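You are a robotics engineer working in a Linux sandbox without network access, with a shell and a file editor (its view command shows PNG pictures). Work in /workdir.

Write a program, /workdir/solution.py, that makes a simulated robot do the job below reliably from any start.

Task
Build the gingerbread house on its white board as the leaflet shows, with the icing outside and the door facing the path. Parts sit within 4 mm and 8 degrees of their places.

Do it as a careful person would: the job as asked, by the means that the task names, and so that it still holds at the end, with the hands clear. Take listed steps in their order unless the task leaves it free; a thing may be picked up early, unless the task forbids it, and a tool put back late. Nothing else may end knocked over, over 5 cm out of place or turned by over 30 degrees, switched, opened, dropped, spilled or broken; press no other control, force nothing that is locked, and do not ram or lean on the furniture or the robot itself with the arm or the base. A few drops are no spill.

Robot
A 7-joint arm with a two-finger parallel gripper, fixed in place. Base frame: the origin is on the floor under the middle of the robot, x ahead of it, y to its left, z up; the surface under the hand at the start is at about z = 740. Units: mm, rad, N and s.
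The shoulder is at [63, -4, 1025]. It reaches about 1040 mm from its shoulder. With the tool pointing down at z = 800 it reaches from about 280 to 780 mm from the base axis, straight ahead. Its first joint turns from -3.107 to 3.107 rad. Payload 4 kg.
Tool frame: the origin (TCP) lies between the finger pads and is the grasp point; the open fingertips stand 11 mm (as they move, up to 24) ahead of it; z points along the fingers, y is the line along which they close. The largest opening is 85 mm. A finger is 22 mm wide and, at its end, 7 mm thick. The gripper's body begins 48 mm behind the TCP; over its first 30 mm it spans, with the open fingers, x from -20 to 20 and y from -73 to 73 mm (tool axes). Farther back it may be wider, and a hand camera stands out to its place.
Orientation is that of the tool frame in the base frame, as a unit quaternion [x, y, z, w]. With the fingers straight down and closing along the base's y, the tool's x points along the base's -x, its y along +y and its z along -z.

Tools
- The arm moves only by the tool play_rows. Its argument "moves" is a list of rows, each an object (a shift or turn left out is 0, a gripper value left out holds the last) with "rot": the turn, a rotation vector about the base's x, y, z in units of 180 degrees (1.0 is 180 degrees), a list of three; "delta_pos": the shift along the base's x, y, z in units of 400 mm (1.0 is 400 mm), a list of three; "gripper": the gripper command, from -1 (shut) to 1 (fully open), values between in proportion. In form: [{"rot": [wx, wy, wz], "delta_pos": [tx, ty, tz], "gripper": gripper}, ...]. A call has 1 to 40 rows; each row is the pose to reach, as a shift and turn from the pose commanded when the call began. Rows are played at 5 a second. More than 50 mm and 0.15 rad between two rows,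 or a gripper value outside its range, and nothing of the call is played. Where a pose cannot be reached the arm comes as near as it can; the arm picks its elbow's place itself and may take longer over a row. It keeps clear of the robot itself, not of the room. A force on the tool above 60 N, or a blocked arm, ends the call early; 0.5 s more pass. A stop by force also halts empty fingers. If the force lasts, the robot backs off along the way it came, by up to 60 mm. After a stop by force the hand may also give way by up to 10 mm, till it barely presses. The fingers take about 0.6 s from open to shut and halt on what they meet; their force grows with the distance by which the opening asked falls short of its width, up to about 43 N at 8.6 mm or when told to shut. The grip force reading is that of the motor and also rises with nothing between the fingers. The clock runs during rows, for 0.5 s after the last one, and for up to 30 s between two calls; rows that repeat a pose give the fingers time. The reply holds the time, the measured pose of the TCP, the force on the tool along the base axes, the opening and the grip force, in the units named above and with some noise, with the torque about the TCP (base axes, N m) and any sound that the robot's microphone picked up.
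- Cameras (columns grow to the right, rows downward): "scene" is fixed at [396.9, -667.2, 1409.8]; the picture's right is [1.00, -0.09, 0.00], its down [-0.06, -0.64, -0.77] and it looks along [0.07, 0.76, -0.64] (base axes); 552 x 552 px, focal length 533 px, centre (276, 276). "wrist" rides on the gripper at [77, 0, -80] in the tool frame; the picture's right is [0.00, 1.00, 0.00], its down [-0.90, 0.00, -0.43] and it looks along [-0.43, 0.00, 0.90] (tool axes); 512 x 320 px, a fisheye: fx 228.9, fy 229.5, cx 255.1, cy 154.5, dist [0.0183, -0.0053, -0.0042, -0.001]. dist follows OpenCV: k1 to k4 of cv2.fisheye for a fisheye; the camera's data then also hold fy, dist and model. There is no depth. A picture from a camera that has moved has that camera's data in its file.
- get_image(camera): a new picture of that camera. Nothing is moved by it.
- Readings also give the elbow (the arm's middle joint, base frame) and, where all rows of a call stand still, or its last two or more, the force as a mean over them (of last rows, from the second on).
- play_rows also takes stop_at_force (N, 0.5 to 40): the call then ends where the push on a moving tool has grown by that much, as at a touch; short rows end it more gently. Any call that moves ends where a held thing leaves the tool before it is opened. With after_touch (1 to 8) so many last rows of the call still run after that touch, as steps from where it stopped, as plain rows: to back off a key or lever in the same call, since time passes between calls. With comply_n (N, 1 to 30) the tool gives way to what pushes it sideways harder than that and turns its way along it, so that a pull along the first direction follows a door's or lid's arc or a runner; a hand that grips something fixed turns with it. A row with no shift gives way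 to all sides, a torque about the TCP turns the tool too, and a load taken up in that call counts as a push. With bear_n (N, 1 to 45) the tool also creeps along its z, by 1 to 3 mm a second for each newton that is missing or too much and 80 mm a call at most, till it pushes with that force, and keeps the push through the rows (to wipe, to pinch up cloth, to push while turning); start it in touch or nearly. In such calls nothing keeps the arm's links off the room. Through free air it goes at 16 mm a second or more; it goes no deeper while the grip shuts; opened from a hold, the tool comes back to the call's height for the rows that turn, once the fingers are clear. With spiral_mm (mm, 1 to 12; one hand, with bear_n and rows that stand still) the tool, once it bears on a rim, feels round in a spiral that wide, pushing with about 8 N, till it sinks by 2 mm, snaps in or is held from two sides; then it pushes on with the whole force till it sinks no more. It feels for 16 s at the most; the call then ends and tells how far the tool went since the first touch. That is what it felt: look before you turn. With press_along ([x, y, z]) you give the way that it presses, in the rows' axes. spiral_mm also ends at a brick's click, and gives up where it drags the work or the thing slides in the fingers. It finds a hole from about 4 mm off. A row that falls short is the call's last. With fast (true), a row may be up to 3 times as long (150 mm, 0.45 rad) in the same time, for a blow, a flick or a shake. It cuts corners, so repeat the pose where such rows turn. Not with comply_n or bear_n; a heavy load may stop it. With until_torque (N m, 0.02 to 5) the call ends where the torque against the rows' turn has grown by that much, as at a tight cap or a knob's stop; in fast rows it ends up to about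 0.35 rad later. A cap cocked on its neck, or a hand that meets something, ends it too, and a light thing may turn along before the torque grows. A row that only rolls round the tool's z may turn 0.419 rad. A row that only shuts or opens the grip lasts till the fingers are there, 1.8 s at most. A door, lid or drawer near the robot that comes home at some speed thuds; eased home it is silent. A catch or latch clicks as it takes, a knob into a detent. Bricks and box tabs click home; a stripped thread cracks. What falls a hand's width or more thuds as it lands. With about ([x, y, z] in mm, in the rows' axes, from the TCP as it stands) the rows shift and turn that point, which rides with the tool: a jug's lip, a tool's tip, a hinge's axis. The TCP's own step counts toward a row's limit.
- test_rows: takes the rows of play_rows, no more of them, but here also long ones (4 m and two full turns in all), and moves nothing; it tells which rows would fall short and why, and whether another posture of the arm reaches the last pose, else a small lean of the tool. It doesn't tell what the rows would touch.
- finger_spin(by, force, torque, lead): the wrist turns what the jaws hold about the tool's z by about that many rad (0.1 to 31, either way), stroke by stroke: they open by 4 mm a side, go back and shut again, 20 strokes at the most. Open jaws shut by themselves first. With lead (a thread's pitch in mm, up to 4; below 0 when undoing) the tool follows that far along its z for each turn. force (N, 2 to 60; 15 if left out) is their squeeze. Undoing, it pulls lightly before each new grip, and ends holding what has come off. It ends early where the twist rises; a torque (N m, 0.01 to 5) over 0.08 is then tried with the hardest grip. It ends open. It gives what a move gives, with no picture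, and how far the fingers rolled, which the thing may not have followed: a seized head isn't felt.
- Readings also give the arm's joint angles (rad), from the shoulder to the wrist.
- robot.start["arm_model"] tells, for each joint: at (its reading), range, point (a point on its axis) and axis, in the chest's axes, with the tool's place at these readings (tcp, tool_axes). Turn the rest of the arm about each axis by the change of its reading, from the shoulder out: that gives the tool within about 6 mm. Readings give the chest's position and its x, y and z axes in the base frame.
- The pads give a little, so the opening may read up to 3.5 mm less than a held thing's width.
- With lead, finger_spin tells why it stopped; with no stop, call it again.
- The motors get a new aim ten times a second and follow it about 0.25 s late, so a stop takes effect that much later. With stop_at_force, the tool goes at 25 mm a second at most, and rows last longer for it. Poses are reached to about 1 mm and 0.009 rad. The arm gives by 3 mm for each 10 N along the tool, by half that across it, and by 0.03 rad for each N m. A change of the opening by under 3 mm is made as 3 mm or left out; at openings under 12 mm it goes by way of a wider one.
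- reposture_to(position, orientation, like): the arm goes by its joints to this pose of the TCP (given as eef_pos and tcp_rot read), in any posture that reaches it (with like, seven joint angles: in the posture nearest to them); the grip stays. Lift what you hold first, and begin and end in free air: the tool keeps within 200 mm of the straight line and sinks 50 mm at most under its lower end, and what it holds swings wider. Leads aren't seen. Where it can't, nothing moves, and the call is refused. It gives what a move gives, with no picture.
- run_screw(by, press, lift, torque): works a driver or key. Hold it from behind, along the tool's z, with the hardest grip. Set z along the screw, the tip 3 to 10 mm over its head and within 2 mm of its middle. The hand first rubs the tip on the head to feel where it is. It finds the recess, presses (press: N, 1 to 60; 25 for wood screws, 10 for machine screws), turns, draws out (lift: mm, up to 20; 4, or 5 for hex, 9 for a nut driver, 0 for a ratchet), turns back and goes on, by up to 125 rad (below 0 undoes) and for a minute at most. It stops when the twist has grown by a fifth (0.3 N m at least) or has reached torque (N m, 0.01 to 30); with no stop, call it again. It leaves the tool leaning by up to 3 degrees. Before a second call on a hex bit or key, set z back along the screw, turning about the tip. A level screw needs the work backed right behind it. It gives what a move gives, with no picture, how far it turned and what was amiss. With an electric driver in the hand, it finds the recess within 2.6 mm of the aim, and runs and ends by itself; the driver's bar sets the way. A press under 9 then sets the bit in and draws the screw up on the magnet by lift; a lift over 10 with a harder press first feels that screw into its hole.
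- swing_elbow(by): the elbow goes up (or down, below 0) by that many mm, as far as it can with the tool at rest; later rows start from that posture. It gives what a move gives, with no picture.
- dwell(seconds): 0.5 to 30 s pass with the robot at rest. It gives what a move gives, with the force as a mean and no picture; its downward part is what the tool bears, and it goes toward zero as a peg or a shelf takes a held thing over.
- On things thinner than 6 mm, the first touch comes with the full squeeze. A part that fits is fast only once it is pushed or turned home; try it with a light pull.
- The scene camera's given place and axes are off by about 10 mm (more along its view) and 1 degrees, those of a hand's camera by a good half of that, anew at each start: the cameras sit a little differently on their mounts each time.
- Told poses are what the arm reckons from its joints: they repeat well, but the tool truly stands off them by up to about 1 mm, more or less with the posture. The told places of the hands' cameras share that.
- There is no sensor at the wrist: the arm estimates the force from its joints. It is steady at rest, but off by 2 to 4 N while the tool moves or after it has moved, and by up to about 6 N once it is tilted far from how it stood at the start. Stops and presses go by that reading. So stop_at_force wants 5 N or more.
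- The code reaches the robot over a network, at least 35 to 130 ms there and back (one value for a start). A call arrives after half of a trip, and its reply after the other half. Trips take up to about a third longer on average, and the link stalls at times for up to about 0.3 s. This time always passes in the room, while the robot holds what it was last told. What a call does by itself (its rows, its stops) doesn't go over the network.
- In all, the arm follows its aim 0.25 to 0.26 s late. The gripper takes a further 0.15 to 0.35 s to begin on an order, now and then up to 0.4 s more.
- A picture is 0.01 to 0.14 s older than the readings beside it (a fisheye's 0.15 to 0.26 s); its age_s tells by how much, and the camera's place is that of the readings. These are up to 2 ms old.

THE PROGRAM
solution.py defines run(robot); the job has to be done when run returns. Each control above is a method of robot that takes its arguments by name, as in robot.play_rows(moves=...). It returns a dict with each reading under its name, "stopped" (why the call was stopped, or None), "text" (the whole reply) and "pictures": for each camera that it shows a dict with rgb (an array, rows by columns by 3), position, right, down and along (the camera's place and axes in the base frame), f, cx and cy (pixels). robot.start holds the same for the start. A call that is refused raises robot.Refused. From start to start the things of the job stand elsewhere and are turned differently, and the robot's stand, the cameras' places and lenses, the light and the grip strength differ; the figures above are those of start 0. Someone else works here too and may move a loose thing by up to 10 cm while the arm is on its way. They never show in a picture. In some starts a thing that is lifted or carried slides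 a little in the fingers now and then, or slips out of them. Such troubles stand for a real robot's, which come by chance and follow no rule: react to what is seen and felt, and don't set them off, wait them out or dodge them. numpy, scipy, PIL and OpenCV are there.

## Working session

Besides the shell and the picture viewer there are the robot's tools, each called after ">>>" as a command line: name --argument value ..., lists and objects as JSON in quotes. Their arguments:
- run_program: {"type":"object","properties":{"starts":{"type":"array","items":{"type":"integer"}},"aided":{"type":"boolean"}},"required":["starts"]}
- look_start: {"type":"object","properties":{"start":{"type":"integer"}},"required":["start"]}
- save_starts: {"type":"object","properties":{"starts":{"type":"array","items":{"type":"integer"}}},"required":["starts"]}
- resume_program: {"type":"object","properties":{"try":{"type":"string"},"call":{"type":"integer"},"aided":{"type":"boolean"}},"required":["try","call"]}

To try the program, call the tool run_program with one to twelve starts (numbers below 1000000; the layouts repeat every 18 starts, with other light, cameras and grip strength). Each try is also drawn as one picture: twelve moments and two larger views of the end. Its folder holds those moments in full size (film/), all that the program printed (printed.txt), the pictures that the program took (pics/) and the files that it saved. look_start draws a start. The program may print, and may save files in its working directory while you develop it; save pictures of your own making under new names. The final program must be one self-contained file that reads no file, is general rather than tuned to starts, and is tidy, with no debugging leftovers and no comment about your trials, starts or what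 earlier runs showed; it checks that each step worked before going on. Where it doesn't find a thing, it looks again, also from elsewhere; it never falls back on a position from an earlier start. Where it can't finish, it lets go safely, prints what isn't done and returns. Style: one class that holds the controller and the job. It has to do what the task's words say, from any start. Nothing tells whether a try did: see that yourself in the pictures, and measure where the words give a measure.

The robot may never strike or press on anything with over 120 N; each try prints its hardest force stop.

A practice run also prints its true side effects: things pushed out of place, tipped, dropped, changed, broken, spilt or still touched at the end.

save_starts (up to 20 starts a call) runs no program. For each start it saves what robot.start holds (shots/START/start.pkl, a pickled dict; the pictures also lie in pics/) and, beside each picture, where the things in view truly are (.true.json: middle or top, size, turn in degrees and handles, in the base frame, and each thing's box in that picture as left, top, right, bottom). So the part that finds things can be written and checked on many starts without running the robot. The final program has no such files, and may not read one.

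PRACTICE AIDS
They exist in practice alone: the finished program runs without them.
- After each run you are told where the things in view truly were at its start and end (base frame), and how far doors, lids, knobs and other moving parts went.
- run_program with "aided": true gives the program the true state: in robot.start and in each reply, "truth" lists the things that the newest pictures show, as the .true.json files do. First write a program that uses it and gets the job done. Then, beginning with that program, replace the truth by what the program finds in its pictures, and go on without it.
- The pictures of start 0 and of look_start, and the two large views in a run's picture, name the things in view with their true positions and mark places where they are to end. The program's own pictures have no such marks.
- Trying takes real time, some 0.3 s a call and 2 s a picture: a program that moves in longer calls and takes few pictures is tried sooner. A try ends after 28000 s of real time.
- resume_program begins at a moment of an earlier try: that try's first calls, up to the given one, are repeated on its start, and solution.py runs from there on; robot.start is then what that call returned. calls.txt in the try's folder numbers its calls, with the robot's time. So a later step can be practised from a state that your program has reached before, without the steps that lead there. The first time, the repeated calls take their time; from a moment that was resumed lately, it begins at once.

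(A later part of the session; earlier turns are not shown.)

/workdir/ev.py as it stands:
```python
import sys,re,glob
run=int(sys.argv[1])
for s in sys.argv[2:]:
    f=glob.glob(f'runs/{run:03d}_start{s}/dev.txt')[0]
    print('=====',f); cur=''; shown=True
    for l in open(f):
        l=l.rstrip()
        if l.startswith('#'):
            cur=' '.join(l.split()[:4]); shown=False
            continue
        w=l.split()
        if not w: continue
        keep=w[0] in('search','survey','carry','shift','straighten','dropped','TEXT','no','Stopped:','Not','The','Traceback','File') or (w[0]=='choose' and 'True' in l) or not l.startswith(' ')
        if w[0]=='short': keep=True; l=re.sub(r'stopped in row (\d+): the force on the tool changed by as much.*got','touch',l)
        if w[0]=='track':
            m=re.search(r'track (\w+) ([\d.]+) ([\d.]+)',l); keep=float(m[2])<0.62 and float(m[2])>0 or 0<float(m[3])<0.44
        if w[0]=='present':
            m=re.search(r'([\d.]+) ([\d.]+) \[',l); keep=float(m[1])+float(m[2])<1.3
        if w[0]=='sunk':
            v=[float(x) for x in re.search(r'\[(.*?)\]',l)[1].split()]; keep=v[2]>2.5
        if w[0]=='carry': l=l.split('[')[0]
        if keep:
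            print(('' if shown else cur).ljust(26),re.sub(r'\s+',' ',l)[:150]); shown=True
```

>>> run_program --starts '[18,19,22,24,25,27,28,29,31,33,34,35]' --aided true

```text
start 18: the program ran to its end; ended at 616 s after 330 calls; force stops 0; side effects: none; picture: runs/021_start18/film.png
truly, at the start (base frame, mm): slotted house board middle [532.0, 155.0, 750.0], turned 55.0 degrees; gingerbread window gable middle [602.0, 445.0, 807.0], turned -86.0 degrees; gingerbread door gable middle [542.0, 442.0, 807.0], turned -86.0 degrees; gingerbread wall middle [482.0, 438.0, 783.0], turned -86.0 degrees; gingerbread roof middle [564.0, -139.0, 768.0], turned -77.0 degrees; gingerbread fir tree middle [360.0, 472.0, 784.0], turned -86.0 degrees; peppermint stick middle [634.0, -62.0, 781.0], turned -77.0 degrees; gingerbread wall middle [422.0, 434.0, 783.0], turned -86.0 degrees; gingerbread roof middle [426.0, -261.0, 768.0], turned -138.0 degrees; gingerbread fir tree middle [365.0, 388.0, 784.0], turned -86.0 degrees; peppermint stick middle [661.0, -179.0, 781.0], turned -77.0 degrees; gingerbread chimney middle [749.0, -99.0, 767.0], turned -90.0 degrees; wall rack middle [482.0, 438.0, 748.0], turned -86.0 degrees
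truly, at the end (base frame, mm): slotted house board middle [532.0, 155.0, 750.0], turned 55.0 degrees; gingerbread window gable middle [473.0, 195.0, 811.0], turned -124.0 degrees; gingerbread door gable middle [561.0, 134.0, 811.0], turned 55.0 degrees; gingerbread wall middle [488.0, 122.0, 787.0], turned -34.0 degrees; gingerbread roof middle [541.0, 200.0, 851.0], turned 145.0 degrees; gingerbread fir tree middle [520.0, 42.0, 788.0], turned 55.0 degrees; peppermint stick middle [577.0, 79.0, 785.0], turned -65.0 degrees; gingerbread roof middle [492.0, 130.0, 851.0], turned -35.0 degrees; gingerbread fir tree middle [634.0, 205.0, 788.0], turned 55.0 degrees; peppermint stick middle [618.0, 139.0, 785.0], turned -35.0 degrees; gingerbread chimney middle [516.0, 165.0, 882.0], turned -125.0 degrees; leaflet middle [843.0, 197.0, 873.0], turned -80.0 degrees; roof rack middle [525.0, -148.0, 748.0], turned -77.0 degrees; wall rack middle [482.0, 438.0, 748.0], turned -86.0 degrees
The house is built.

start 19: the program ran to its end; ended at 1341 s after 689 calls; force stops 0; side effects: none; picture: runs/021_start19/film.png
truly, at the start (base frame, mm): slotted house board middle [508.0, 170.0, 750.0], turned 103.0 degrees; gingerbread window gable middle [663.0, 454.0, 807.0], turned -84.0 degrees; gingerbread door gable middle [603.0, 448.0, 807.0], turned -84.0 degrees; gingerbread wall middle [544.0, 441.0, 783.0], turned -84.0 degrees; gingerbread roof middle [584.0, -200.0, 768.0], turned 86.0 degrees; gingerbread fir tree middle [420.0, 471.0, 784.0], turned -84.0 degrees; peppermint stick middle [669.0, -60.0, 781.0], turned -87.0 degrees; gingerbread wall middle [484.0, 435.0, 783.0], turned -84.0 degrees; gingerbread roof middle [439.0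, -169.0, 768.0], turned -165.0 degrees; gingerbread fir tree middle [429.0, 387.0, 784.0], turned -84.0 degrees; peppermint stick middle [675.0, -180.0, 781.0], turned -87.0 degrees; gingerbread chimney middle [815.0, -86.0, 767.0], turned -42.0 degrees; roof rack middle [547.0, -127.0, 748.0], turned -87.0 degrees
truly, at the end (base frame, mm): slotted house board middle [508.0, 170.0, 750.0], turned 103.0 degrees; gingerbread window gable middle [439.0, 154.0, 811.0], turned -77.0 degrees; gingerbread door gable middle [542.0, 178.0, 811.0], turned 103.0 degrees; gingerbread roof middle [500.0, 125.0, 851.0], turned 13.0 degrees; gingerbread fir tree middle [539.0, 278.0, 788.0], turned 103.0 degrees; peppermint stick middle [594.0, 153.0, 785.0], turned -76.0 degrees; gingerbread wall middle [478.0, 216.0, 787.0], turned -167.0 degrees; gingerbread roof middle [481.0, 207.0, 851.0], turned -167.0 degrees; gingerbread fir tree middle [584.0, 86.0, 788.0], turned 103.0 degrees; peppermint stick middle [578.0, 224.0, 785.0], turned -47.0 degrees; gingerbread chimney middle [490.0, 166.0, 882.0], turned -77.0 degrees; leaflet middle [891.0, 215.0, 873.0], turned -86.0 degrees; wall rack middle [544.0, 441.0, 748.0], turned -84.0 degrees; roof rack middle [547.0, -127.0, 748.0], turned -87.0 degrees
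The house is built.

start 22: the program ran to its end; ended at 523 s after 283 calls; force stops 0; side effects: none; picture: runs/021_start22/film.png
truly, at the start (base frame, mm): slotted house board middle [548.0, 51.0, 750.0], turned -100.0 degrees; gingerbread window gable middle [689.0, 382.0, 807.0], turned -82.0 degrees; gingerbread door gable middle [629.0, 373.0, 807.0], turned -82.0 degrees; gingerbread wall middle [570.0, 365.0, 783.0], turned -82.0 degrees; gingerbread roof middle [598.0, -236.0, 768.0], turned -91.0 degrees; gingerbread fir tree middle [445.0, 390.0, 784.0], turned -82.0 degrees; peppermint stick middle [684.0, -177.0, 781.0], turned -91.0 degrees; gingerbread wall middle [511.0, 356.0, 783.0], turned -82.0 degrees; gingerbread roof middle [441.0, -321.0, 768.0], turned -1.0 degrees; gingerbread fir tree middle [457.0, 306.0, 784.0], turned -82.0 degrees; peppermint stick middle [682.0, -297.0, 781.0], turned -91.0 degrees; gingerbread chimney middle [766.0, -111.0, 767.0], turned -83.0 degrees; wall rack middle [570.0, 365.0, 748.0], turned -82.0 degrees
truly, at the end (base frame, mm): slotted house board middle [548.0, 51.0, 750.0], turned -100.0 degrees; gingerbread window gable middle [619.0, 37.0, 811.0], turned 79.0 degrees; gingerbread door gable middle [514.0, 57.0, 811.0], turned -100.0 degrees; gingerbread wall middle [576.0, 98.0, 787.0], turned 170.0 degrees; gingerbread roof middle [575.0, 88.0, 851.0], turned 170.0 degrees; gingerbread fir tree middle [477.0, -37.0, 788.0], turned -100.0 degrees; peppermint stick middle [463.0, 30.0, 785.0], turned -70.0 degrees; gingerbread roof middle [560.0, 5.0, 851.0], turned -10.0 degrees; gingerbread fir tree middle [513.0, 158.0, 788.0], turned -100.0 degrees; peppermint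 stick middle [476.0, 100.0, 785.0], turned -40.0 degrees; gingerbread chimney middle [568.0, 47.0, 882.0], turned -100.0 degrees; wall rack middle [570.0, 365.0, 748.0], turned -82.0 degrees; leaflet middle [877.0, 154.0, 873.0], turned -95.0 degrees
The house is built.

start 24: the program ran to its end; ended at 529 s after 290 calls; force stops 0; side effects: none; picture: runs/021_start24/film.png
truly, at the start (base frame, mm): slotted house board middle [508.0, 28.0, 750.0], turned 19.0 degrees; gingerbread window gable middle [639.0, 370.0, 807.0], turned -79.0 degrees; gingerbread door gable middle [580.0, 358.0, 807.0], turned -79.0 degrees; gingerbread wall middle [521.0, 346.0, 783.0], turned -79.0 degrees; gingerbread roof middle [573.0, -258.0, 768.0], turned -87.0 degrees; gingerbread fir tree middle [395.0, 364.0, 784.0], turned -79.0 degrees; peppermint stick middle [655.0, -193.0, 781.0], turned -87.0 degrees; gingerbread wall middle [462.0, 335.0, 783.0], turned -79.0 degrees; gingerbread roof middle [427.0, -283.0, 768.0], turned -27.0 degrees; gingerbread fir tree middle [412.0, 282.0, 784.0], turned -79.0 degrees; peppermint stick middle [662.0, -313.0, 781.0], turned -87.0 degrees; gingerbread chimney middle [781.0, -188.0, 767.0], turned -11.0 degrees; wall rack middle [521.0, 346.0, 748.0], turned -79.0 degrees
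truly, at the end (base frame, mm): slotted house board middle [508.0, 28.0, 750.0], turned 19.0 degrees; gingerbread window gable middle [486.0, 96.0, 811.0], turned -161.0 degrees; gingerbread door gable middle [520.0, -5.0, 811.0], turned 19.0 degrees; gingerbread roof middle [463.0, 32.0, 851.0], turned -71.0 degrees; gingerbread fir tree middle [620.0, 8.0, 788.0], turned 19.0 degrees; peppermint stick middle [569.0, -36.0, 785.0], turned -83.0 degrees; gingerbread wall middle [454.0, 28.0, 787.0], turned -71.0 degrees; gingerbread roof middle [543.0, 59.0, 851.0], turned 109.0 degrees; gingerbread fir tree middle [433.0, -56.0, 788.0], turned 19.0 degrees; peppermint stick middle [500.0, -60.0, 785.0], turned -70.0 degrees; gingerbread chimney middle [504.0, 45.0, 882.0], turned 19.0 degrees; roof rack middle [533.0, -260.0, 748.0], turned -87.0 degrees; leaflet middle [856.0, 175.0, 873.0], turned -75.0 degrees; wall rack middle [521.0, 346.0, 748.0], turned -79.0 degrees
The house is built.

start 25: the program ran to its end; ended at 599 s after 355 calls; force stops 0; side effects: none; picture: runs/021_start25/film.png
truly, at the start (base frame, mm): slotted house board middle [537.0, 122.0, 750.0], turned -7.0 degrees; gingerbread window gable middle [662.0, 362.0, 807.0], turned -89.0 degrees; gingerbread door gable middle [602.0, 360.0, 807.0], turned -89.0 degrees; gingerbread wall middle [542.0, 359.0, 783.0], turned -89.0 degrees; gingerbread roof middle [585.0, -116.0, 768.0], turned -93.0 degrees; gingerbread fir tree middle [421.0, 398.0, 784.0], turned -89.0 degrees; peppermint stick middle [673.0, -62.0, 781.0], turned -93.0 degrees; gingerbread wall middle [482.0, 358.0, 783.0], turned -89.0 degrees; gingerbread roof middle [460.0, -109.0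, 768.0], turned -93.0 degrees; gingerbread fir tree middle [423.0, 314.0, 784.0], turned -89.0 degrees; peppermint stick middle [666.0, -182.0, 781.0], turned -93.0 degrees; gingerbread chimney middle [725.0, -120.0, 767.0], turned 119.0 degrees; roof rack middle [545.0, -114.0, 748.0], turned -93.0 degrees
truly, at the end (base frame, mm): slotted house board middle [537.0, 122.0, 750.0], turned -7.0 degrees; gingerbread window gable middle [547.0, 193.0, 811.0], turned 173.0 degrees; gingerbread door gable middle [533.0, 88.0, 811.0], turned -7.0 degrees; gingerbread roof middle [582.0, 135.0, 851.0], turned 82.0 degrees; gingerbread fir tree middle [627.0, 55.0, 788.0], turned -7.0 degrees; peppermint stick middle [562.0, 39.0, 785.0], turned -88.0 degrees; gingerbread wall middle [489.0, 147.0, 787.0], turned -97.0 degrees; gingerbread roof middle [498.0, 146.0, 851.0], turned -98.0 degrees; gingerbread fir tree middle [432.0, 81.0, 788.0], turned -7.0 degrees; peppermint stick middle [491.0, 48.0, 785.0], turned -76.0 degrees; gingerbread chimney middle [540.0, 141.0, 882.0], turned 172.0 degrees; roof rack middle [545.0, -114.0, 748.0], turned -93.0 degrees
The house is built.

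start 27: the program ran to its end; ended at 480 s after 232 calls; force stops 0; side effects: none; picture: runs/021_start27/film.png
truly, at the start (base frame, mm): slotted house board middle [659.0, 48.0, 750.0], turned -13.0 degrees; gingerbread window gable middle [731.0, 280.0, 807.0], turned -90.0 degrees; gingerbread door gable middle [671.0, 280.0, 807.0], turned -90.0 degrees; gingerbread wall middle [611.0, 280.0, 783.0], turned -90.0 degrees; gingerbread roof middle [653.0, -213.0, 768.0], turned -93.0 degrees; gingerbread fir tree middle [491.0, 323.0, 784.0], turned -90.0 degrees; peppermint stick middle [741.0, -157.0, 781.0], turned -93.0 degrees; gingerbread wall middle [551.0, 281.0, 783.0], turned -90.0 degrees; gingerbread roof middle [510.0, -240.0, 768.0], turned 86.0 degrees; gingerbread fir tree middle [491.0, 239.0, 784.0], turned -90.0 degrees; peppermint stick middle [735.0, -277.0, 781.0], turned -93.0 degrees; gingerbread chimney middle [885.0, -223.0, 767.0], turned -138.0 degrees; roof rack middle [614.0, -211.0, 748.0], turned -93.0 degrees; wall rack middle [611.0, 280.0, 748.0], turned -90.0 degrees; leaflet middle [956.0, 96.0, 873.0], turned -89.0 degrees
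truly, at the end (base frame, mm): slotted house board middle [659.0, 47.0, 750.0], turned -13.0 degrees; gingerbread window gable middle [676.0, 117.0, 811.0], turned 167.0 degrees; gingerbread door gable middle [651.0, 14.0, 811.0], turned -13.0 degrees; gingerbread roof middle [622.0, 75.0, 851.0], turned -103.0 degrees; gingerbread fir tree middle [491.0, 323.0, 784.0], turned -90.0 degrees; peppermint stick middle [741.0, -157.0, 781.0], turned -93.0 degrees; gingerbread wall middle [613.0, 76.0, 787.0], turned -103.0 degrees; gingerbread roof middle [704.0, 56.0, 851.0], turned 77.0 degrees; gingerbread fir tree middle [491.0, 239.0, 784.0], turned -90.0 degrees; peppermint stick middle [735.0, -277.0, 781.0], turned -93.0 degrees; gingerbread chimney middle [885.0, -223.0, 767.0], turned -138.0 degrees; roof rack middle [614.0, -211.0, 748.0], turned -93.0 degrees
Stopped: the chimney doesn't get to its place. Not done: tree, tree, chimney, stick, stick.

start 28: the program ran to its end; ended at 534 s after 294 calls; force stops 0; side effects: none; picture: runs/021_start28/film.png
truly, at the start (base frame, mm): slotted house board middle [534.0, 77.0, 750.0], turned -5.0 degrees; gingerbread window gable middle [674.0, 384.0, 807.0], turned -101.0 degrees; gingerbread door gable middle [615.0, 396.0, 807.0], turned -101.0 degrees; gingerbread wall middle [556.0, 407.0, 783.0], turned -101.0 degrees; gingerbread roof middle [594.0, -193.0, 768.0], turned -91.0 degrees; gingerbread fir tree middle [447.0, 472.0, 784.0], turned -101.0 degrees; peppermint stick middle [680.0, -134.0, 781.0], turned -91.0 degrees; gingerbread wall middle [498.0, 419.0, 783.0], turned -101.0 degrees; gingerbread roof middle [444.0, -196.0, 768.0], turned -26.0 degrees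; gingerbread fir tree middle [430.0, 390.0, 784.0], turned -101.0 degrees; peppermint stick middle [678.0, -254.0, 781.0], turned -91.0 degrees; gingerbread chimney middle [749.0, -77.0, 767.0], turned -95.0 degrees
truly, at the end (base frame, mm): slotted house board middle [534.0, 77.0, 750.0], turned -5.0 degrees; gingerbread window gable middle [540.0, 148.0, 811.0], turned 175.0 degrees; gingerbread door gable middle [531.0, 42.0, 811.0], turned -5.0 degrees; gingerbread wall middle [484.0, 100.0, 787.0], turned -95.0 degrees; gingerbread roof middle [494.0, 100.0, 851.0], turned -95.0 degrees; gingerbread fir tree middle [628.0, 14.0, 788.0], turned -4.0 degrees; peppermint stick middle [563.0, -5.0, 785.0], turned -65.0 degrees; gingerbread roof middle [578.0, 93.0, 851.0], turned 85.0 degrees; gingerbread fir tree middle [431.0, 30.0, 788.0], turned -5.0 degrees; peppermint stick middle [491.0, 0.0, 785.0], turned -65.0 degrees; gingerbread chimney middle [536.0, 97.0, 882.0], turned -5.0 degrees; roof rack middle [554.0, -192.0, 748.0], turned -91.0 degrees
The house is built.

start 29: the program ran to its end; ended at 574 s after 304 calls; force stops 0; side effects: none; picture: runs/021_start29/film.png
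truly, at the start (base frame, mm): slotted house board middle [509.0, 105.0, 750.0], turned 105.0 degrees; gingerbread window gable middle [633.0, 403.0, 807.0], turned -95.0 degrees; gingerbread door gable middle [573.0, 408.0, 807.0], turned -95.0 degrees; gingerbread wall middle [513.0, 413.0, 783.0], turned -95.0 degrees; gingerbread roof middle [523.0, -257.0, 768.0], turned -81.0 degrees; gingerbread fir tree middle [398.0, 466.0, 784.0], turned -95.0 degrees; peppermint stick middle [612.0, -122.0, 781.0], turned -83.0 degrees; gingerbread wall middle [454.0, 419.0, 783.0], turned -95.0 degrees; gingerbread roof middle [391.0, -254.0, 768.0], turned -55.0 degrees; gingerbread fir tree middle [390.0, 382.0, 784.0], turned -95.0 degrees; peppermint stick middle [628.0, -241.0, 781.0], turned -83.0 degrees; gingerbread chimney middle [702.0, -145.0, 767.0], turned 5.0 degrees; wall rack middle [513.0, 413.0, 748.0], turned -95.0 degrees
truly, at the end (base frame, mm): slotted house board middle [509.0, 105.0, 750.0], turned 105.0 degrees; gingerbread window gable middle [440.0, 86.0, 811.0], turned -75.0 degrees; gingerbread door gable middle [543.0, 113.0, 811.0], turned 105.0 degrees; gingerbread roof middle [480.0, 141.0, 851.0], turned -165.0 degrees; gingerbread fir tree middle [536.0, 215.0, 788.0], turned 105.0 degrees; peppermint stick middle [577.0, 161.0, 785.0], turned -45.0 degrees; gingerbread wall middle [478.0, 150.0, 787.0], turned -165.0 degrees; gingerbread roof middle [502.0, 59.0, 851.0], turned 15.0 degrees; gingerbread fir tree middle [587.0, 23.0, 788.0], turned 104.0 degrees; peppermint stick middle [595.0, 91.0, 785.0], turned -46.0 degrees; gingerbread chimney middle [491.0, 100.0, 882.0], turned 105.0 degrees; leaflet middle [829.0,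 201.0, 873.0], turned -95.0 degrees; wall rack middle [513.0, 413.0, 748.0], turned -95.0 degrees; roof rack middle [496.0, -197.0, 748.0], turned -83.0 degrees
The house is built.

start 31: the program ran to its end; ended at 536 s after 296 calls; force stops 0; side effects: none; picture: runs/021_start31/film.png
truly, at the start (base frame, mm): slotted house board middle [586.0, 123.0, 750.0], turned -9.0 degrees; gingerbread window gable middle [594.0, 368.0, 807.0], turned -88.0 degrees; gingerbread door gable middle [534.0, 366.0, 807.0], turned -88.0 degrees; gingerbread wall middle [474.0, 364.0, 783.0], turned -88.0 degrees; gingerbread roof middle [561.0, -144.0, 768.0], turned -98.0 degrees; gingerbread fir tree middle [353.0, 402.0, 784.0], turned -88.0 degrees; peppermint stick middle [653.0, -95.0, 781.0], turned -98.0 degrees; gingerbread wall middle [414.0, 362.0, 783.0], turned -88.0 degrees; gingerbread roof middle [420.0, -112.0, 768.0], turned 6.0 degrees; gingerbread fir tree middle [356.0, 318.0, 784.0], turned -88.0 degrees; peppermint stick middle [637.0, -214.0, 781.0], turned -98.0 degrees; gingerbread chimney middle [766.0, -171.0, 767.0], turned 125.0 degrees; wall rack middle [474.0, 364.0, 748.0], turned -88.0 degrees
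truly, at the end (base frame, mm): slotted house board middle [586.0, 123.0, 750.0], turned -9.0 degrees; gingerbread window gable middle [597.0, 194.0, 811.0], turned 171.0 degrees; gingerbread door gable middle [580.0, 88.0, 811.0], turned -9.0 degrees; gingerbread roof middle [547.0, 148.0, 851.0], turned -99.0 degrees; gingerbread fir tree middle [674.0, 53.0, 788.0], turned -9.0 degrees; peppermint stick middle [608.0, 38.0, 785.0], turned -99.0 degrees; gingerbread wall middle [538.0, 149.0, 787.0], turned -100.0 degrees; gingerbread roof middle [630.0, 135.0, 851.0], turned 81.0 degrees; gingerbread fir tree middle [480.0, 85.0, 788.0], turned -9.0 degrees; peppermint stick middle [537.0, 50.0, 785.0], turned -59.0 degrees; gingerbread chimney middle [588.0, 141.0, 882.0], turned 171.0 degrees; roof rack middle [521.0, -139.0, 748.0], turned -98.0 degrees
Not done: door gable.

start 33: the program ran to its end; ended at 588 s after 306 calls; force stops 0; side effects: none; picture: runs/021_start33/film.png
truly, at the start (base frame, mm): slotted house board middle [654.0, -10.0, 750.0], turned -3.0 degrees; gingerbread window gable middle [714.0, 239.0, 807.0], turned -117.0 degrees; gingerbread door gable middle [661.0, 266.0, 807.0], turned -117.0 degrees; gingerbread wall middle [607.0, 292.0, 783.0], turned -117.0 degrees; gingerbread roof middle [655.0, -230.0, 768.0], turned -91.0 degrees; gingerbread fir tree middle [519.0, 384.0, 784.0], turned -117.0 degrees; peppermint stick middle [741.0, -172.0, 781.0], turned -91.0 degrees; gingerbread wall middle [553.0, 319.0, 783.0], turned -117.0 degrees; gingerbread roof middle [498.0, -293.0, 768.0], turned 55.0 degrees; gingerbread fir tree middle [481.0, 309.0, 784.0], turned -117.0 degrees; peppermint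 stick middle [738.0, -292.0, 781.0], turned -91.0 degrees; gingerbread chimney middle [833.0, -188.0, 767.0], turned 59.0 degrees; wall rack middle [607.0, 292.0, 748.0], turned -117.0 degrees
truly, at the end (base frame, mm): slotted house board middle [654.0, -10.0, 750.0], turned -3.0 degrees; gingerbread window gable middle [659.0, 62.0, 811.0], turned 177.0 degrees; gingerbread door gable middle [652.0, -45.0, 811.0], turned -3.0 degrees; gingerbread wall middle [604.0, 11.0, 787.0], turned -93.0 degrees; gingerbread roof middle [613.0, 11.0, 851.0], turned -94.0 degrees; gingerbread fir tree middle [751.0, -70.0, 788.0], turned -3.0 degrees; peppermint stick middle [686.0, -92.0, 785.0], turned -33.0 degrees; gingerbread roof middle [698.0, 6.0, 851.0], turned 86.0 degrees; gingerbread fir tree middle [552.0, -59.0, 788.0], turned -3.0 degrees; peppermint stick middle [613.0, -88.0, 785.0], turned 27.0 degrees; gingerbread chimney middle [655.0, 10.0, 882.0], turned -4.0 degrees; wall rack middle [607.0, 292.0, 748.0], turned -117.0 degrees; roof rack middle [615.0, -229.0, 748.0], turned -91.0 degrees
The house is built.

start 34: the program ran to its end; ended at 557 s after 308 calls; force stops 0; side effects: none; picture: runs/021_start34/film.png
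truly, at the start (base frame, mm): slotted house board middle [636.0, -6.0, 750.0], turned -165.0 degrees; gingerbread window gable middle [732.0, 344.0, 807.0], turned -80.0 degrees; gingerbread door gable middle [672.0, 334.0, 807.0], turned -80.0 degrees; gingerbread wall middle [613.0, 324.0, 783.0], turned -80.0 degrees; gingerbread roof middle [648.0, -261.0, 768.0], turned -79.0 degrees; gingerbread fir tree middle [488.0, 345.0, 784.0], turned -80.0 degrees; peppermint stick middle [721.0, -186.0, 781.0], turned -79.0 degrees; gingerbread wall middle [554.0, 314.0, 783.0], turned -80.0 degrees; gingerbread roof middle [526.0, -369.0, 768.0], turned -31.0 degrees; gingerbread fir tree middle [502.0, 262.0, 784.0], turned -80.0 degrees; peppermint stick middle [743.0, -304.0, 781.0], turned -79.0 degrees; gingerbread chimney middle [822.0, -210.0, 767.0], turned 117.0 degrees
truly, at the end (base frame, mm): slotted house board middle [636.0, -6.0, 750.0], turned -165.0 degrees; gingerbread window gable middle [655.0, -75.0, 811.0], turned 15.0 degrees; gingerbread door gable middle [627.0, 28.0, 811.0], turned -165.0 degrees; gingerbread wall middle [591.0, -37.0, 787.0], turned -75.0 degrees; gingerbread roof middle [600.0, -35.0, 851.0], turned -75.0 degrees; gingerbread fir tree middle [526.0, 22.0, 788.0], turned -165.0 degrees; peppermint stick middle [580.0, 62.0, 785.0], turned -45.0 degrees; gingerbread roof middle [682.0, -13.0, 851.0], turned 105.0 degrees; gingerbread fir tree middle [717.0, 73.0, 788.0], turned -165.0 degrees; gingerbread chimney middle [641.0, -24.0, 882.0], turned -165.0 degrees; roof rack middle [609.0, -269.0, 748.0], turned -79.0 degrees; leaflet middle [954.0, 41.0, 873.0], turned -92.0 degrees
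The house is built.

start 35: the program ran to its end; ended at 520 s after 283 calls; force stops 0; side effects: none; picture: runs/021_start35/film.png
truly, at the start (base frame, mm): slotted house board middle [602.0, 110.0, 750.0], turned -107.0 degrees; gingerbread window gable middle [740.0, 375.0, 807.0], turned -90.0 degrees; gingerbread door gable middle [680.0, 375.0, 807.0], turned -90.0 degrees; gingerbread wall middle [620.0, 375.0, 783.0], turned -90.0 degrees; gingerbread roof middle [616.0, -282.0, 766.0], turned 76.0 degrees; gingerbread fir tree middle [500.0, 417.0, 784.0], turned -90.0 degrees; peppermint stick middle [705.0, -124.0, 781.0], turned -91.0 degrees; gingerbread wall middle [560.0, 375.0, 783.0], turned -90.0 degrees; gingerbread roof middle [463.0, -252.0, 768.0], turned -152.0 degrees; gingerbread fir tree middle [500.0, 333.0, 784.0], turned -90.0 degrees; peppermint stick middle [702.0, -244.0, 781.0], turned -91.0 degrees; gingerbread chimney middle [789.0, -42.0, 767.0], turned 155.0 degrees; wall rack middle [620.0, 375.0, 748.0], turned -90.0 degrees
truly, at the end (base frame, mm): slotted house board middle [602.0, 110.0, 750.0], turned -107.0 degrees; gingerbread window gable middle [671.0, 89.0, 811.0], turned 73.0 degrees; gingerbread door gable middle [569.0, 120.0, 811.0], turned -107.0 degrees; gingerbread roof middle [632.0, 145.0, 851.0], turned 163.0 degrees; gingerbread fir tree middle [579.0, 221.0, 788.0], turned -107.0 degrees; peppermint stick middle [537.0, 168.0, 785.0], turned -47.0 degrees; gingerbread wall middle [605.0, 56.0, 787.0], turned -17.0 degrees; gingerbread roof middle [608.0, 64.0, 851.0], turned -17.0 degrees; gingerbread fir tree middle [521.0, 32.0, 788.0], turned -106.0 degrees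; peppermint stick middle [516.0, 99.0, 785.0], turned -47.0 degrees; gingerbread chimney middle [621.0, 104.0, 882.0], turned -107.0 degrees; wall rack middle [620.0, 375.0, 748.0], turned -90.0 degrees; roof rack middle [579.0, -180.0, 748.0], turned -91.0 degrees
The house is built.
```

```bash
cd /workdir; ls runs | tail -14; python ev.py 21 18 22 24 25 28 29 31 33 34 35 | grep -v -E "carry (wall|tree|stick|roof|chimney|door gable|window gable) ([0-9]|1[0-9]|2[0-9])\.[0-9]+ *$" | grep -v -E "search (roof|tray|chimney|leaflet)|short touch" | cut -c1-140
```

```text
019_start8
020_start5
021_start18
021_start19
021_start22
021_start24
021_start25
021_start27
021_start28
021_start29
021_start31
021_start33
021_start34
021_start35
===== runs/021_start18/dev.txt
#0 c2 t=4 find              search board 1.00 0.68 [526.77 161.26 770.33 0.06 -0.09 55.41]
#5 c13 t=43 survey          search rack 0.82 0.73 [482.92 437.33 757.17 -0.15 -0.02 -85.91]
                            survey [0.86 0.91 0.89 0.82 0.89 0.81 0.93] [-0.61 -2.91 9.05 -0.17 -0.65 -0. ]
#6 c17 t=62 approach        choose tree [0.16 0.16 0.3 0.48] True [-0.54 0.15 -0.13 -7.41 -0.12 0.01]
#9 c24 t=71 take            TEXT 25 heard: thud
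                            TEXT 25 stopped in row 6: the held thing left the tool; the commanded pose is now the measured one
                            short stopped in row 6: the held thing left the tool; the commanded pose is now the measured one [-0.8 -1.6 0.8]
#10 c26 t=74 approach       dropped window gable
#11 c29 t=79 recover        track board 0.58 0.49 [-0.09 -0.31 -0.01 -0. -0.02 -0. ]
                            present window gable 0.11 0.40 [ 0.17 -0.1 -0.02 0.65 0.04 0. ]
#12 c31 t=84 recover        choose tree [0.16 0.65 0.16 0.16] True [ 0.8 -0.09 0.15 7.67 0.17 -0.13]
#13 c33 t=89 approach       choose tree [0.15 0.15 0.29 0.5 ] True [-0.79 0.11 -0.18 -7.75 -0.17 0.14]
#21 c55 t=124 approach      choose tree [0.19 0.85 0.81 0.2 ] True [ 0.15 -0.03 0.08 7.87 0.14 0.03]
#43 c115 t=232 take         choose door gable [0.19 0.2 0.14 0.18 0.21 0.32 0.51 0.55 0.55] True [ -0.27 0.05 -24.64 0.02 -0.27 0.04]
#64 c176 t=345 reach        TEXT 178 stopped in row 6: the held thing left the tool; the commanded pose is now the measured one
                            short stopped in row 6: the held thing left the tool; the commanded pose is now the measured one [ 0.2 -0.3 -0.6
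#65 c179 t=349 grip         dropped roof
#102 c282 t=545 approach    track tray 0.59 0.87 [ 0.04 -0.15 0.81 0.15 -0.01 0.1 ]
#120 c329 t=615 inspect    The house is built.
===== runs/021_start22/dev.txt
#0 c2 t=3 find              search board 0.99 0.66 [ 553.19 53.87 764.65 0.12 -0.02 -100.58]
#5 c13 t=40 survey          search rack 0.83 0.70 [570.86 364.85 754.5 0.05 -0.03 -81.72]
                            survey [0.85 0.78 0.89 0.72 0.88 0.84 0.97] [-5.61 -4.88 -0.21 0.19 0.13 -0.12]
#6 c16 t=51 approach        choose tree [0.23 0.23 0.26 0.48] True [ 0.84 0.09 -0.24 -7.84 0.11 -0.06]
#14 c40 t=99 approach       choose tree [0.19 0.72 0.63 0.13] True [-0.5 -0.22 0.17 8.32 -0.17 0.1 ]
#102 c282 t=522 inspect    The house is built.
===== runs/021_start24/dev.txt
#0 c2 t=4 find              search board 0.97 0.56 [513.83 25.4 753.58 -0.05 -0.06 18.25]
#5 c14 t=43 survey          search rack 0.70 0.67 [522.51 347.25 754.88 -0.22 -0.07 -78.88]
                            survey [0.78 0.8 0.73 0.75 0.67 0.74 0.94] [ -1.2 2.44 -13.7 0.39 0.12 -0.13]
#34 c94 t=187 reach         track rack 0.60 0.67 [ 0.63 -0.11 0.26 -0.04 0.06 -0.09]
#65 c177 t=327 approach     choose window gable [0.19 0.19 0.47 nan] True [-0. 0.03 0. 6.53 -0. -0. ]
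#67 c183 t=337 sink         sunk chimney [-1.05 -0.61 3.93 0.01 0.05 -0.65] [ 0.7 -1. 1. ]
#68 c186 t=343 sink         sunk chimney [ 0.49 0.11 3.1 0.16 -0.59 1.3 ] [-3.7 -1.5 12.7]
                            short None [-0.4 -1.4 -1.4] [ 2.76 1.95 -13.09 0.22 0.74 0.12]
#75 c205 t=384 approach     choose window gable [0.04 0.46 0.04 nan] True [ 0.09 -0.1 0.03 -6.39 0.04 0.03]
#90 c247 t=463 reach        track tray 0.61 0.89 [-0.12 0.08 -0.1 -0.01 0. -0.02]
#106 c289 t=528 inspect    The house is built.
===== runs/021_start25/dev.txt
#0 c2 t=3 find              search board 0.97 0.65 [534.65 110.99 769.15 -0.04 -0.14 -7.57]
#5 c12 t=38 survey          search rack 0.87 0.75 [542.45 356.73 753.68 0.01 -0. -88.68]
                            survey [0.88 0.92 0.91 0.78 0.88 0.84 0.99] [ 3.54 -1.3 10.97 0.07 0.52 0.16]
#6 c15 t=49 approach        choose tree [0.18 0.18 0.29 0.56] True [-0.32 -0.09 -0.02 -6.82 -0.09 -0.03]
#14 c37 t=88 approach       choose tree [0.21 0.85 0.8 0.22] True [ 0.14 -0.07 -0.01 7.21 0.14 0.03]
#28 c73 t=148 approach      choose wall [0.08 0.15 0.15 0.14 0.34 0.26 0.22 0.23 0.44] True [ 0.15 -0.04 -29.25 0.58 0.04 0.55]
#44 c118 t=217 grip         TEXT 119 stopped in row 5: the held thing left the tool; the commanded pose is now the measured one
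                            short stopped in row 5: the held thing left the tool; the commanded pose is now the measured one [ 0.9 -2.4 0.3]
#45 c120 t=218 take         dropped roof
#51 c135 t=239 take         TEXT 136 heard: thud
                            TEXT 136 stopped in row 9: the held thing left the tool; the commanded pose is now the measured one
                            short stopped in row 9: the held thing left the tool; the commanded pose is now the measured one [ 0.1 -2. 2. ] 
#52 c137 t=242 approach     dropped roof
#53 c140 t=247 recover      present roof 0.12 0.32 [ 0.24 -0.3 0.38 1.62 -0.13 -0.03]
#57 c149 t=262 reach        track roof 0.27 0.34 [-0.4 2.27 8.01 2.87 3.28 -0.12]
#72 c190 t=324 take         TEXT 191 heard: thud
                            TEXT 191 stopped in row 6: the held thing left the tool; the commanded pose is now the measured one
                            short stopped in row 6: the held thing left the tool; the commanded pose is now the measured one [ 1.3 -2.6 0. ]
#73 c192 t=326 approach     dropped roof
#74 c195 t=331 recover      present roof 0.20 0.50 [-0.28 0.06 -0.43 -0.63 -0.43 0. ]
#102 c268 t=454 sink        sunk tree [ 0.09 0.3 7.45 0.08 0.14 -0.12] [ 0.1 -0.9 0.6]
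#112 c295 t=500 sink        sunk tree [ 1. 0.05 3.79 0.13 -0.09 0.25] [ 1.6 -3.5 6.9]
#113 c298 t=506 sink        sunk tree [ 2.01 -0.08 2.74 -0.14 -0.54 -0.29] [ 0.4 -3.3 14.2]
                            short None [ 0.9 -2.9 0.8] [ 4.06 -0.58 -12.1 0.04 0.57 0. ]
#133 c354 t=598 inspect    The house is built.
===== runs/021_start28/dev.txt
#0 c2 t=3 find              search board 1.00 0.69 [529.91 75.53 768.4 -0.02 -0.03 -4.86]
#5 c14 t=41 survey          search rack 0.86 0.77 [ 558.09 406.96 753.85 0.13 -0.06 -100.93]
                            survey [0.85 0.91 0.81 0.75 0.89 0.82 0.97] [ 0.02 -4.43 8.15 -0.12 0.14 0.06]
#6 c18 t=59 approach        choose tree [0.22 0.22 0.33 0.52] True [-0.33 -0.1 -0.02 -6.62 -0.13 -0.05]
#16 c45 t=103 reach         choose tree [0.23 0.69 0.16 0.19] True [ 0.11 -0.04 -0.02 6.4 0.11 0.07]
#39 c108 t=222 sink         sunk door gable [-0.31 0.22 5.84 -0.13 -0.05 -0.17] [1.2 0.8 3.2]
#76 c209 t=394 sink         sunk tree [-0.02 0.65 7.29 0.01 0.22 0.38] [ 1. -0.5 2.4]
#77 c212 t=400 sink         sunk tree [ 0.36 -0.53 6.96 -0.06 0.08 -0.13] [0.9 1.4 3. ]
#98 c270 t=501 approach     track tray 0.58 0.87 [-3.55 0.11 -0.31 0.02 0.01 -1.2 ]
#107 c293 t=533 inspect    The house is built.
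===== runs/021_start29/dev.txt
#0 c2 t=3 find              search board 1.00 0.65 [514.79 105.01 756.53 -0.03 0.1 105.62]
#5 c14 t=43 survey          search rack 0.77 0.76 [515.33 414.31 754.22 -0.02 -0.09 -95.1 ]
                            survey [0.85 0.88 0.86 0.75 0.83 0.81 0.98] [-1.81 -0.77 -8.53 0.27 -0.3 0.89]
#7 c21 t=66 reach           choose tree [0.24 0.24 0.32 0.5 ] True [-0.58 0. -0.1 -6.86 -0.12 -0.01]
#14 c40 t=98 approach       choose tree [0.18 0.86 0.79 0.19] True [ 0.82 -0.02 0.13 7.28 0.16 0.06]
#22 c59 t=127 sink          sunk wall [ 0.22 0.21 5.79 0.25 0.1 -0.23] [-0.6 -1.3 0.5]
#31 c84 t=177 put           choose window gable [0.14 0.14 nan 0.49] True [ 0.1 -0.07 0.04 -6.47 0.01 -0.03]
#32 c89 t=186 release       straighten window gable [ 0.1 -0.07 0.04 -6.47 0.01 -0.03] 0.01
#33 c92 t=197 approach      choose window gable [0.35 0.8 0.23 0.35] True [-0.09 0.21 -0.11 6.18 0.13 -0.3 ]
#45 c125 t=254 release      present door gable 0.59 0.70 [ 0.22 0.3 -0.04 0.13 0.03 -0.25]
#78 c214 t=413 approach     choose tree [0.07 0.09 0.55 0.73 0.71 0.39 0. 0. 0. ] True [-0.02 0.06 -9.75 -0.11 -0.07 0.04]
#81 c222 t=425 sink         sunk tree [ 0.69 -0.45 7.56 0.11 -0.12 0.37] [-0.5 1.4 -0.5]
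#110 c303 t=573 inspect    The house is built.
===== runs/021_start31/dev.txt
#0 c2 t=4 find              search board 0.99 0.70 [580.77 130.77 767.55 -0.04 0.05 -8.45]
#5 c12 t=40 survey          search rack 0.75 0.73 [472. 363.03 754.7 0.02 -0.07 -87.18]
                            survey [0.85 0.9 0.84 0.8 0.9 0.8 0.93] [-4.41 -3.23 9.15 -0.35 -0.18 0.81]
#34 c92 t=191 reach         track rack 0.58 0.64 [ 0.1 -0.05 -0.05 0.06 0.05 -0.07]
#40 c106 t=214 sink         sunk door gable [ 0.69 -0.27 10.65 0.09 0.09 0.01] [1.8 0.2 1.6]
#41 c109 t=221 sink         choose door gable [0.31 0.49 0.5 0.51 0.17 0.14 0.18 0.23 0.11] True [-0.06 0.02 -6.67 -0.09 -0.12 0.03]
#51 c137 t=263 release      carry roof 31.97 
#69 c186 t=348 put          choose door gable [0.33 0.33 0.56 0.28] True [-0.04 0.1 0.02 5.9 -0.03 0.13]
#77 c207 t=387 approach     choose tree [0.17 0.8 0.79 0.04 0.01 0.05 0.06 0.01 0. ] True [-0. 0. -3.3 -0.03 0.02 -0. ]
#105 c283 t=514 put         track board 0.57 0.71 [-0.61 -0.27 -0.37 0.01 0.04 0.08]
#109 c294 t=533 inspect    Not done: door gable.
===== runs/021_start33/dev.txt
#0 c2 t=3 find              search board 0.29 0.47 [ 662.37 -118.35 767.42 0.01 0.01 -28.48]
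#1 c4 t=7 find              search board 0.96 0.66 [652.09 -18.43 745.1 0. 0.21 -3.91]
#6 c16 t=46 survey          search rack 0.78 0.76 [ 606.34 292.05 754.59 -0.04 -0.06 -116.73]
                            survey [0.83 0.85 0.89 0.72 0.83 0.77 0.96] [ 0.06 -0.37 -14.57 -0.82 0.59 0.05]
#14 c37 t=87 sink           sunk window gable [ 0.16 -0.17 5.45 -0.15 0.18 -0.27] [-1.2 0.1 0.7]
#51 c143 t=277 release      carry roof 68.23 
#60 c169 t=329 release      carry chimney 34.70 
#61 c173 t=342 approach     track chimney 0.50 0.85 [ 0.28 0.59 0. -0. 0. 6.45]
                            carry chimney 34.43 
#63 c178 t=361 approach     track chimney 0.54 0.83 [-1.91 0.07 0. 0.01 -0. -2.25]
#81 c228 t=448 approach     track rack 0.61 0.74 [-0.86 -1.28 0.56 -0.06 -0. -0.4 ]
#89 c248 t=480 sink         sunk tree [ 0.15 -0.13 6.85 0.01 0.21 0.03] [-2.2 0.3 0.8]
#99 c278 t=536 release      track board 0.61 0.76 [ 0.01 -0.67 -0.33 0.06 0.07 -0.03]
#108 c303 t=581 release     present stick 0.59 0.71 [-0.01 0.02 -0.02 -0.57 -0.43 -0. ]
#109 c305 t=588 inspect    The house is built.
===== runs/021_start34/dev.txt
#0 c2 t=4 find              search board 0.98 0.56 [ 638.26 -4.97 767.2 0.04 0.04 -164.82]
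#5 c14 t=43 survey          search rack 0.77 0.70 [615.32 322.96 753.29 -0.03 -0.04 -80.6 ]
                            survey [0.84 0.9 0.83 0.72 0.89 0.8 0.95] [-2.41 -7.84 2.66 -0.23 -0.06 0.15]
                            shift rack [615.45 322.86 754.5 0.1 -0.1 -80.35] [580.81 302.86 754.5 0.11 -0.08 -90.35] wall 0.29
#12 c33 t=78 approach       choose tree [0.19 0.19 0.29 0.43] True [ 0.03 0.28 -0.12 -7.62 -0.04 0. ]
#13 c36 t=83 reach          track rack 0.59 0.84 [ 0.17 -0.4 0.37 -0.04 -0.08 0. ]
#20 c55 t=119 approach      choose tree [0.19 0.83 0.78 0.22] True [ 0.12 -0.3 0.11 7.96 0.09 0.09]
#46 c124 t=240 sink         sunk door gable [ 0.02 0.36 6.04 0.14 0.3 -0.12] [-0.4 -1.1 0.1]
#56 c154 t=288 release      carry roof 39.73 
#113 c307 t=556 inspect    The house is built.
===== runs/021_start35/dev.txt
#0 c2 t=3 find              search board 1.00 0.72 [ 601.83 112.73 756.51 0.07 0.04 -106.79]
#5 c14 t=43 survey          search rack 0.83 0.69 [619.6 375.27 755.41 0.03 0.02 -89.45]
                            survey [0.88 0.82 0.86 0.77 0.93 0.87 0.98] [-0.18 3.91 -3. 0.13 -0.31 0.09]
                            carry window gable 59.19 
#6 c17 t=53 approach        choose tree [0.04 0.04 nan 0.66] True [ 0.28 -0.17 0.04 -6.18 0.06 0.02]
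#14 c41 t=102 approach      choose tree [0.37 0.59 0.23 0.39] True [ 0.32 0.63 -0.02 6.8 -0.02 -0.04]
#83 c229 t=431 sink         choose tree [0.46 0.45 0.05 0.02 0.01 0.01 0.01 0.01 0.74] True [ 0.19 0.09 -29.08 -0.1 -0.2 0.02]
#103 c282 t=519 inspect    The house is built.
```

```bash
cd /workdir && python ev.py 21 27 | tail -32 | cut -c1-150; python ev.py 21 19 | grep -v -E "search (roof|tray|chimney|leaflet)|short touch" | cut -c1-130 | head -70
```

```text
#50 c138 t=263 release      carry roof 49.94 
#57 c157 t=299 approach     choose roof [0.19 0.19 0.65] True [-0.27 -0.08 5.76 -0.78 0.03 -0.01]
#58 c159 t=305 approach     TEXT 160 heard: thud
                            TEXT 160 stopped in row 6: the held thing left the tool; the commanded pose is now the measured one
                            short stopped in row 6: the held thing left the tool; the commanded pose is now the measured one [-0.3 -0.5 -1.2] [-0.62 0
#59 c161 t=307 approach     dropped roof
#60 c164 t=317 recover      track board 0.61 0.67 [ 2.03 -0.01 -2.91 -0.21 0.09 0.26]
                            present roof 0.24 0.43 [ 0.07 0.2 -1.59 -3.37 0.43 0.01]
#61 c166 t=321 find         search roof 0.93 0.90 [ 522.45 -234.34 754.85 -0.51 -0.26 85.92]
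                            straighten roof [-0.27 -0.08 5.76 -0.78 0.03 -0.01] 12.07
#64 c173 t=333 reach        short touch [-1.8 1.5 0.3] [ 1.23 -0.31 6.22 -0.23 -0.3 -0.23]
#66 c180 t=344 release      carry roof 50.91 
#75 c205 t=386 release      carry chimney 57.14 
#76 c208 t=394 approach     track chimney 0.36 0.98 [-0.06 -0.1 0. -0. -0. 1.35]
#77 c210 t=401 find         search chimney 0.92 0.95 [ 883. -224.36 739.97 0.01 -0.01 41.81]
                            carry chimney 56.26 
#78 c212 t=410 approach     track chimney 0.24 0.99 [ 1.46 0.93 0. -0. 0. 0.68]
#79 c214 t=417 find         search chimney 0.97 0.97 [ 883.05 -224.36 739.95 0.01 -0.01 40.59]
                            carry chimney 57.39 
#80 c216 t=425 approach     track chimney 0.36 0.97 [ 1.18 0.7 0. -0. 0. 1.51]
#81 c218 t=432 find         search chimney 0.94 0.96 [ 882.33 -224.39 739.94 0.01 -0.01 40.25]
                            carry chimney 57.44 
#82 c220 t=440 approach     track chimney 0.36 0.98 [ 1.91 0.31 0. -0. 0. 2.01]
#83 c222 t=447 find         search chimney 0.92 0.96 [ 883.52 -224.53 739.99 0.01 -0. 41.1 ]
                            carry chimney 57.19 
#84 c224 t=455 approach     track chimney 0.36 0.98 [ 0.7 1.18 0. -0. 0. 1.09]
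#85 c226 t=462 find         search chimney 0.95 0.97 [ 882.79 -224.31 739.97 0.01 -0.01 40.94]
                            carry chimney 57.11 
#86 c228 t=470 approach     track chimney 0.36 0.97 [ 1.67 0.39 0. -0. 0. 1.34]
#87 c230 t=477 find         search chimney 0.95 0.96 [ 882.6 -224.21 739.98 0.01 -0. 41.78]
                           Stopped: the chimney doesn't get to its place.
                           Not done: tree, tree, chimney, stick, stick.
===== runs/021_start19/dev.txt
#0 c2 t=4 find              search board 1.00 0.69 [507.32 162.91 754. -0.02 0.07 103.03]
#5 c14 t=44 survey          search rack 0.86 0.70 [543.94 442.38 753.7 0.03 -0.02 -83.76]
                            survey [0.88 0.9 0.92 0.76 0.92 0.84 0.97] [ 2.49 3.67 -6.22 0.1 0.47 0.01]
                            carry window gable 27.21 
#7 c21 t=68 reach           choose tree [0.29 0.29 0.39 0.55] True [-0.58 0.14 -0.14 -6.99 -0.12 -0.07]
#9 c25 t=72 take            choose window gable [0.36 0.35 0.32 0.37 0.32 0.77 0.78 0.71 0.59] True [ -0.2 0.04 -18.44 -0.05 -0.3 
#10 c29 t=79 release        carry window gable 26.64 
#18 c51 t=112 release       carry wall 1.68 
#19 c54 t=118 approach      choose tree [0.24 0.85 0.79 0.22] True [ 0.7 -0.32 0.12 7.45 0.12 0.13]
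#27 c75 t=151 release       carry wall 28.95 
#34 c91 t=184 approach      choose window gable [0.18 0.18 0.39 0.65] True [ 0.05 -0.15 0.07 -6.02 -0.04 -0.06]
#38 c103 t=207 release      straighten window gable [ 0.05 -0.15 0.07 -6.02 -0.04 -0.06] 0.03
#39 c106 t=213 approach     choose window gable [0.46 0.87 0.13 0.32] True [-0.05 -0.06 -0.13 6.06 -0.01 0.01]
#43 c116 t=226 release      carry wall 28.96 
#50 c132 t=256 approach     choose window gable [0.19 0.19 0.37 0.58] True [-0.03 -0.15 0.08 -6.01 -0.07 -0.06]
#54 c144 t=280 release      straighten window gable [-0.03 -0.15 0.08 -6.01 -0.07 -0.06] 0.03
#55 c148 t=296 approach     choose window gable [0.34 0.89 0.2 0.29] True [ 0.43 0.04 -0.08 5.74 0.28 0.03]
#59 c158 t=310 release      carry wall 28.96 
#66 c175 t=348 approach     choose window gable [0.18 0.18 0.23 0.59] True [ 0.13 -0.14 0.07 -6.08 0. -0.05]
#70 c187 t=371 release      present wall 0.55 0.63 [-0.09 -0.04 0.02 -0.49 -0.06 0.22]
                            straighten window gable [ 0.13 -0.14 0.07 -6.08 0. -0.05] 0.04
#71 c191 t=388 approach     choose window gable [0.33 0.89 0.22 0.31] True [ 0.18 0.01 -0.08 5.82 0.16 -0.09]
#75 c201 t=401 release      carry wall 28.95 
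#82 c218 t=440 approach     choose window gable [0.19 0.19 0.35 0.61] True [-0.12 -0.14 0.07 -6.09 -0.11 -0.06]
#86 c228 t=459 sink         sunk wall [-0.5 0.41 8.27 -0.01 0.16 -0.19] [-1.5 0.3 1.4]
#87 c233 t=469 release      straighten window gable [-0.12 -0.14 0.07 -6.09 -0.11 -0.06] 0.03
#88 c237 t=485 approach     choose window gable [0.34 0.88 0.24 0.31] True [ 0.53 0.25 -0.07 5.73 0.28 -0.02]
#92 c247 t=499 release      carry wall 28.95 
#97 c260 t=526 take         choose wall [0.09 0.12 0.17 0.08 0.78 0.83 0.83 0.07 0.08] True [ -0.23 0.02 -16.85 -0.24 -0.33 -0.05]
#98 c264 t=533 release      carry wall 28.95 
#104 c278 t=557 approach    choose window gable [0.2 0.2 0.37 0.6 ] True [ 0.06 -0.16 0.08 -6. -0.04 -0.07]
#108 c290 t=580 release     straighten window gable [ 0.06 -0.16 0.08 -6. -0.04 -0.07] 0.04
#109 c294 t=597 approach    choose window gable [0.29 0.87 0.21 0.29] True [ 0.35 0.06 -0.07 5.65 0.23 -0.28]
#113 c304 t=610 release     carry wall 28.95 
#120 c321 t=649 approach    choose window gable [0.18 0.18 0.41 0.56] True [ 0.02 -0.17 0.08 -5.93 -0.06 -0.07]
#124 c333 t=672 release     straighten window gable [ 0.02 -0.17 0.08 -5.93 -0.06 -0.07] 0.03
#125 c337 t=689 approach    choose window gable [0.29 0.87 0.16 0.3 ] True [ 0.51 0.11 -0.06 5.57 0.28 -0.4 ]
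#129 c347 t=702 release     carry wall 28.95 
#136 c364 t=740 approach    choose window gable [0.21 0.21 0.21 0.6 ] True [ 0.2 -0.18 0.08 -5.86 0.02 -0.07]
#140 c376 t=765 release     present wall 0.64 0.64 [ 0.18 0.01 -0.01 -0.43 -0.01 0.1 ]
                            straighten window gable [ 0.2 -0.18 0.08 -5.86 0.02 -0.07] 0.04
#141 c379 t=771 approach    choose window gable [0.47 0.89 0.14 0.5 ] True [-0.07 0.12 -0.14 5.87 -0.01 -0.37]
#145 c389 t=784 release     carry wall 28.96 
#152 c405 t=812 approach    choose window gable [0.18 0.18 0.38 0.49] True [ 0.08 -0.18 0.09 -5.89 -0.03 -0.07]
#156 c417 t=836 release     present wall 0.57 0.62 [ 0.05 -0.1 0.03 -0.44 -0. 0.17]
                            straighten window gable [ 0.08 -0.18 0.09 -5.89 -0.03 -0.07] 0.03
#157 c421 t=852 approach    choose window gable [0.31 0.88 0.22 0.33] True [ 0.4 -0.19 -0.1 5.59 0.23 -0.34]
#161 c431 t=865 release     carry wall 28.96 
#167 c446 t=900 approach    choose wall [0.16 0.48 0.48 0.46 0.04 0.02 0.09 0.12 0.12] True [-0.16 0.08 -5.04 -0.38 -0.08 0.09]
#169 c451 t=908 put         choose window gable [0.19 0.19 0.4 0.61] True [ 0.2 -0.15 0.08 -5.99 0.02 -0.06]
#170 c454 t=912 sink        sunk wall [ 0.23 -0.12 5.69 0.08 0.04 -0.08] [-1.4 1.9 2.9]
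#171 c457 t=918 sink        sunk wall [-0.44 0.72 5.84 0.1 0.17 0. ] [-0.9 -0.3 2.1]
#172 c460 t=924 sink        sunk wall [ 2.85 -0.27 3.33 -0.34 -0.57 0.19] [-4.7 -0.1 10.7]
#173 c463 t=930 release     straighten window gable [ 0.2 -0.15 0.08 -5.99 0.02 -0.06] 0.04
#174 c466 t=940 approach    choose window gable [0.36 0.86 0.13 0.36] True [-0.07 0.05 -0.18 6.08 -0.02 -0.14]
#178 c476 t=953 release     carry door gable 13.27 
#179 c480 t=968 approach    choose tree [0.36 0.36 0.25 0.59] True [ 0.3 -0.25 0.07 -5.87 -0. -0.01]
#185 c495 t=998 put         choose door gable [0.36 0.35 0.6 0.61 0.3 0.38 0.29 0.19 0.27] True [ 0.4 0.02 -7.7 -0.09 0.43 0.39]
#186 c500 t=1007 release    carry roof 1.57 
#195 c525 t=1048 release    carry roof 2.36 
#204 c551 t=1098 release    carry chimney 15.98 
#211 c567 t=1124 approach   choose chimney [0.13 0.74 0.74 0.08 0.09 0.1 0.08 0.08 0.36] True [ 0.25 -0.1 -2.59 0.09 -1.21 0.23]
#213 c575 t=1139 release    carry tree 3.56 
#214 c578 t=1144 approach   track rack 0.61 0.66 [-0.5 -1.83 -0.22 -0.07 0.02 -0.23]
#216 c582 t=1149 approach   choose tree [0.22 0.48 0.16 0.22] True [-0.9 0.52 0.01 4.92 -0.06 -0.12]
#218 c588 t=1158 find       search rack 0.65 0.63 [544.99 440.32 757.93 0.05 -0.01 -83.77]
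                            carry tree 3.57 
#224 c602 t=1186 approach   choose tree [0.56 0.83 0.84 0.83 0.24 0. 0.06 0.05 0.03] True [ 0.08 0.01 -5.82 0.01 -0.04 0.03]
#227 c612 t=1202 release    carry tree 3.96 
```

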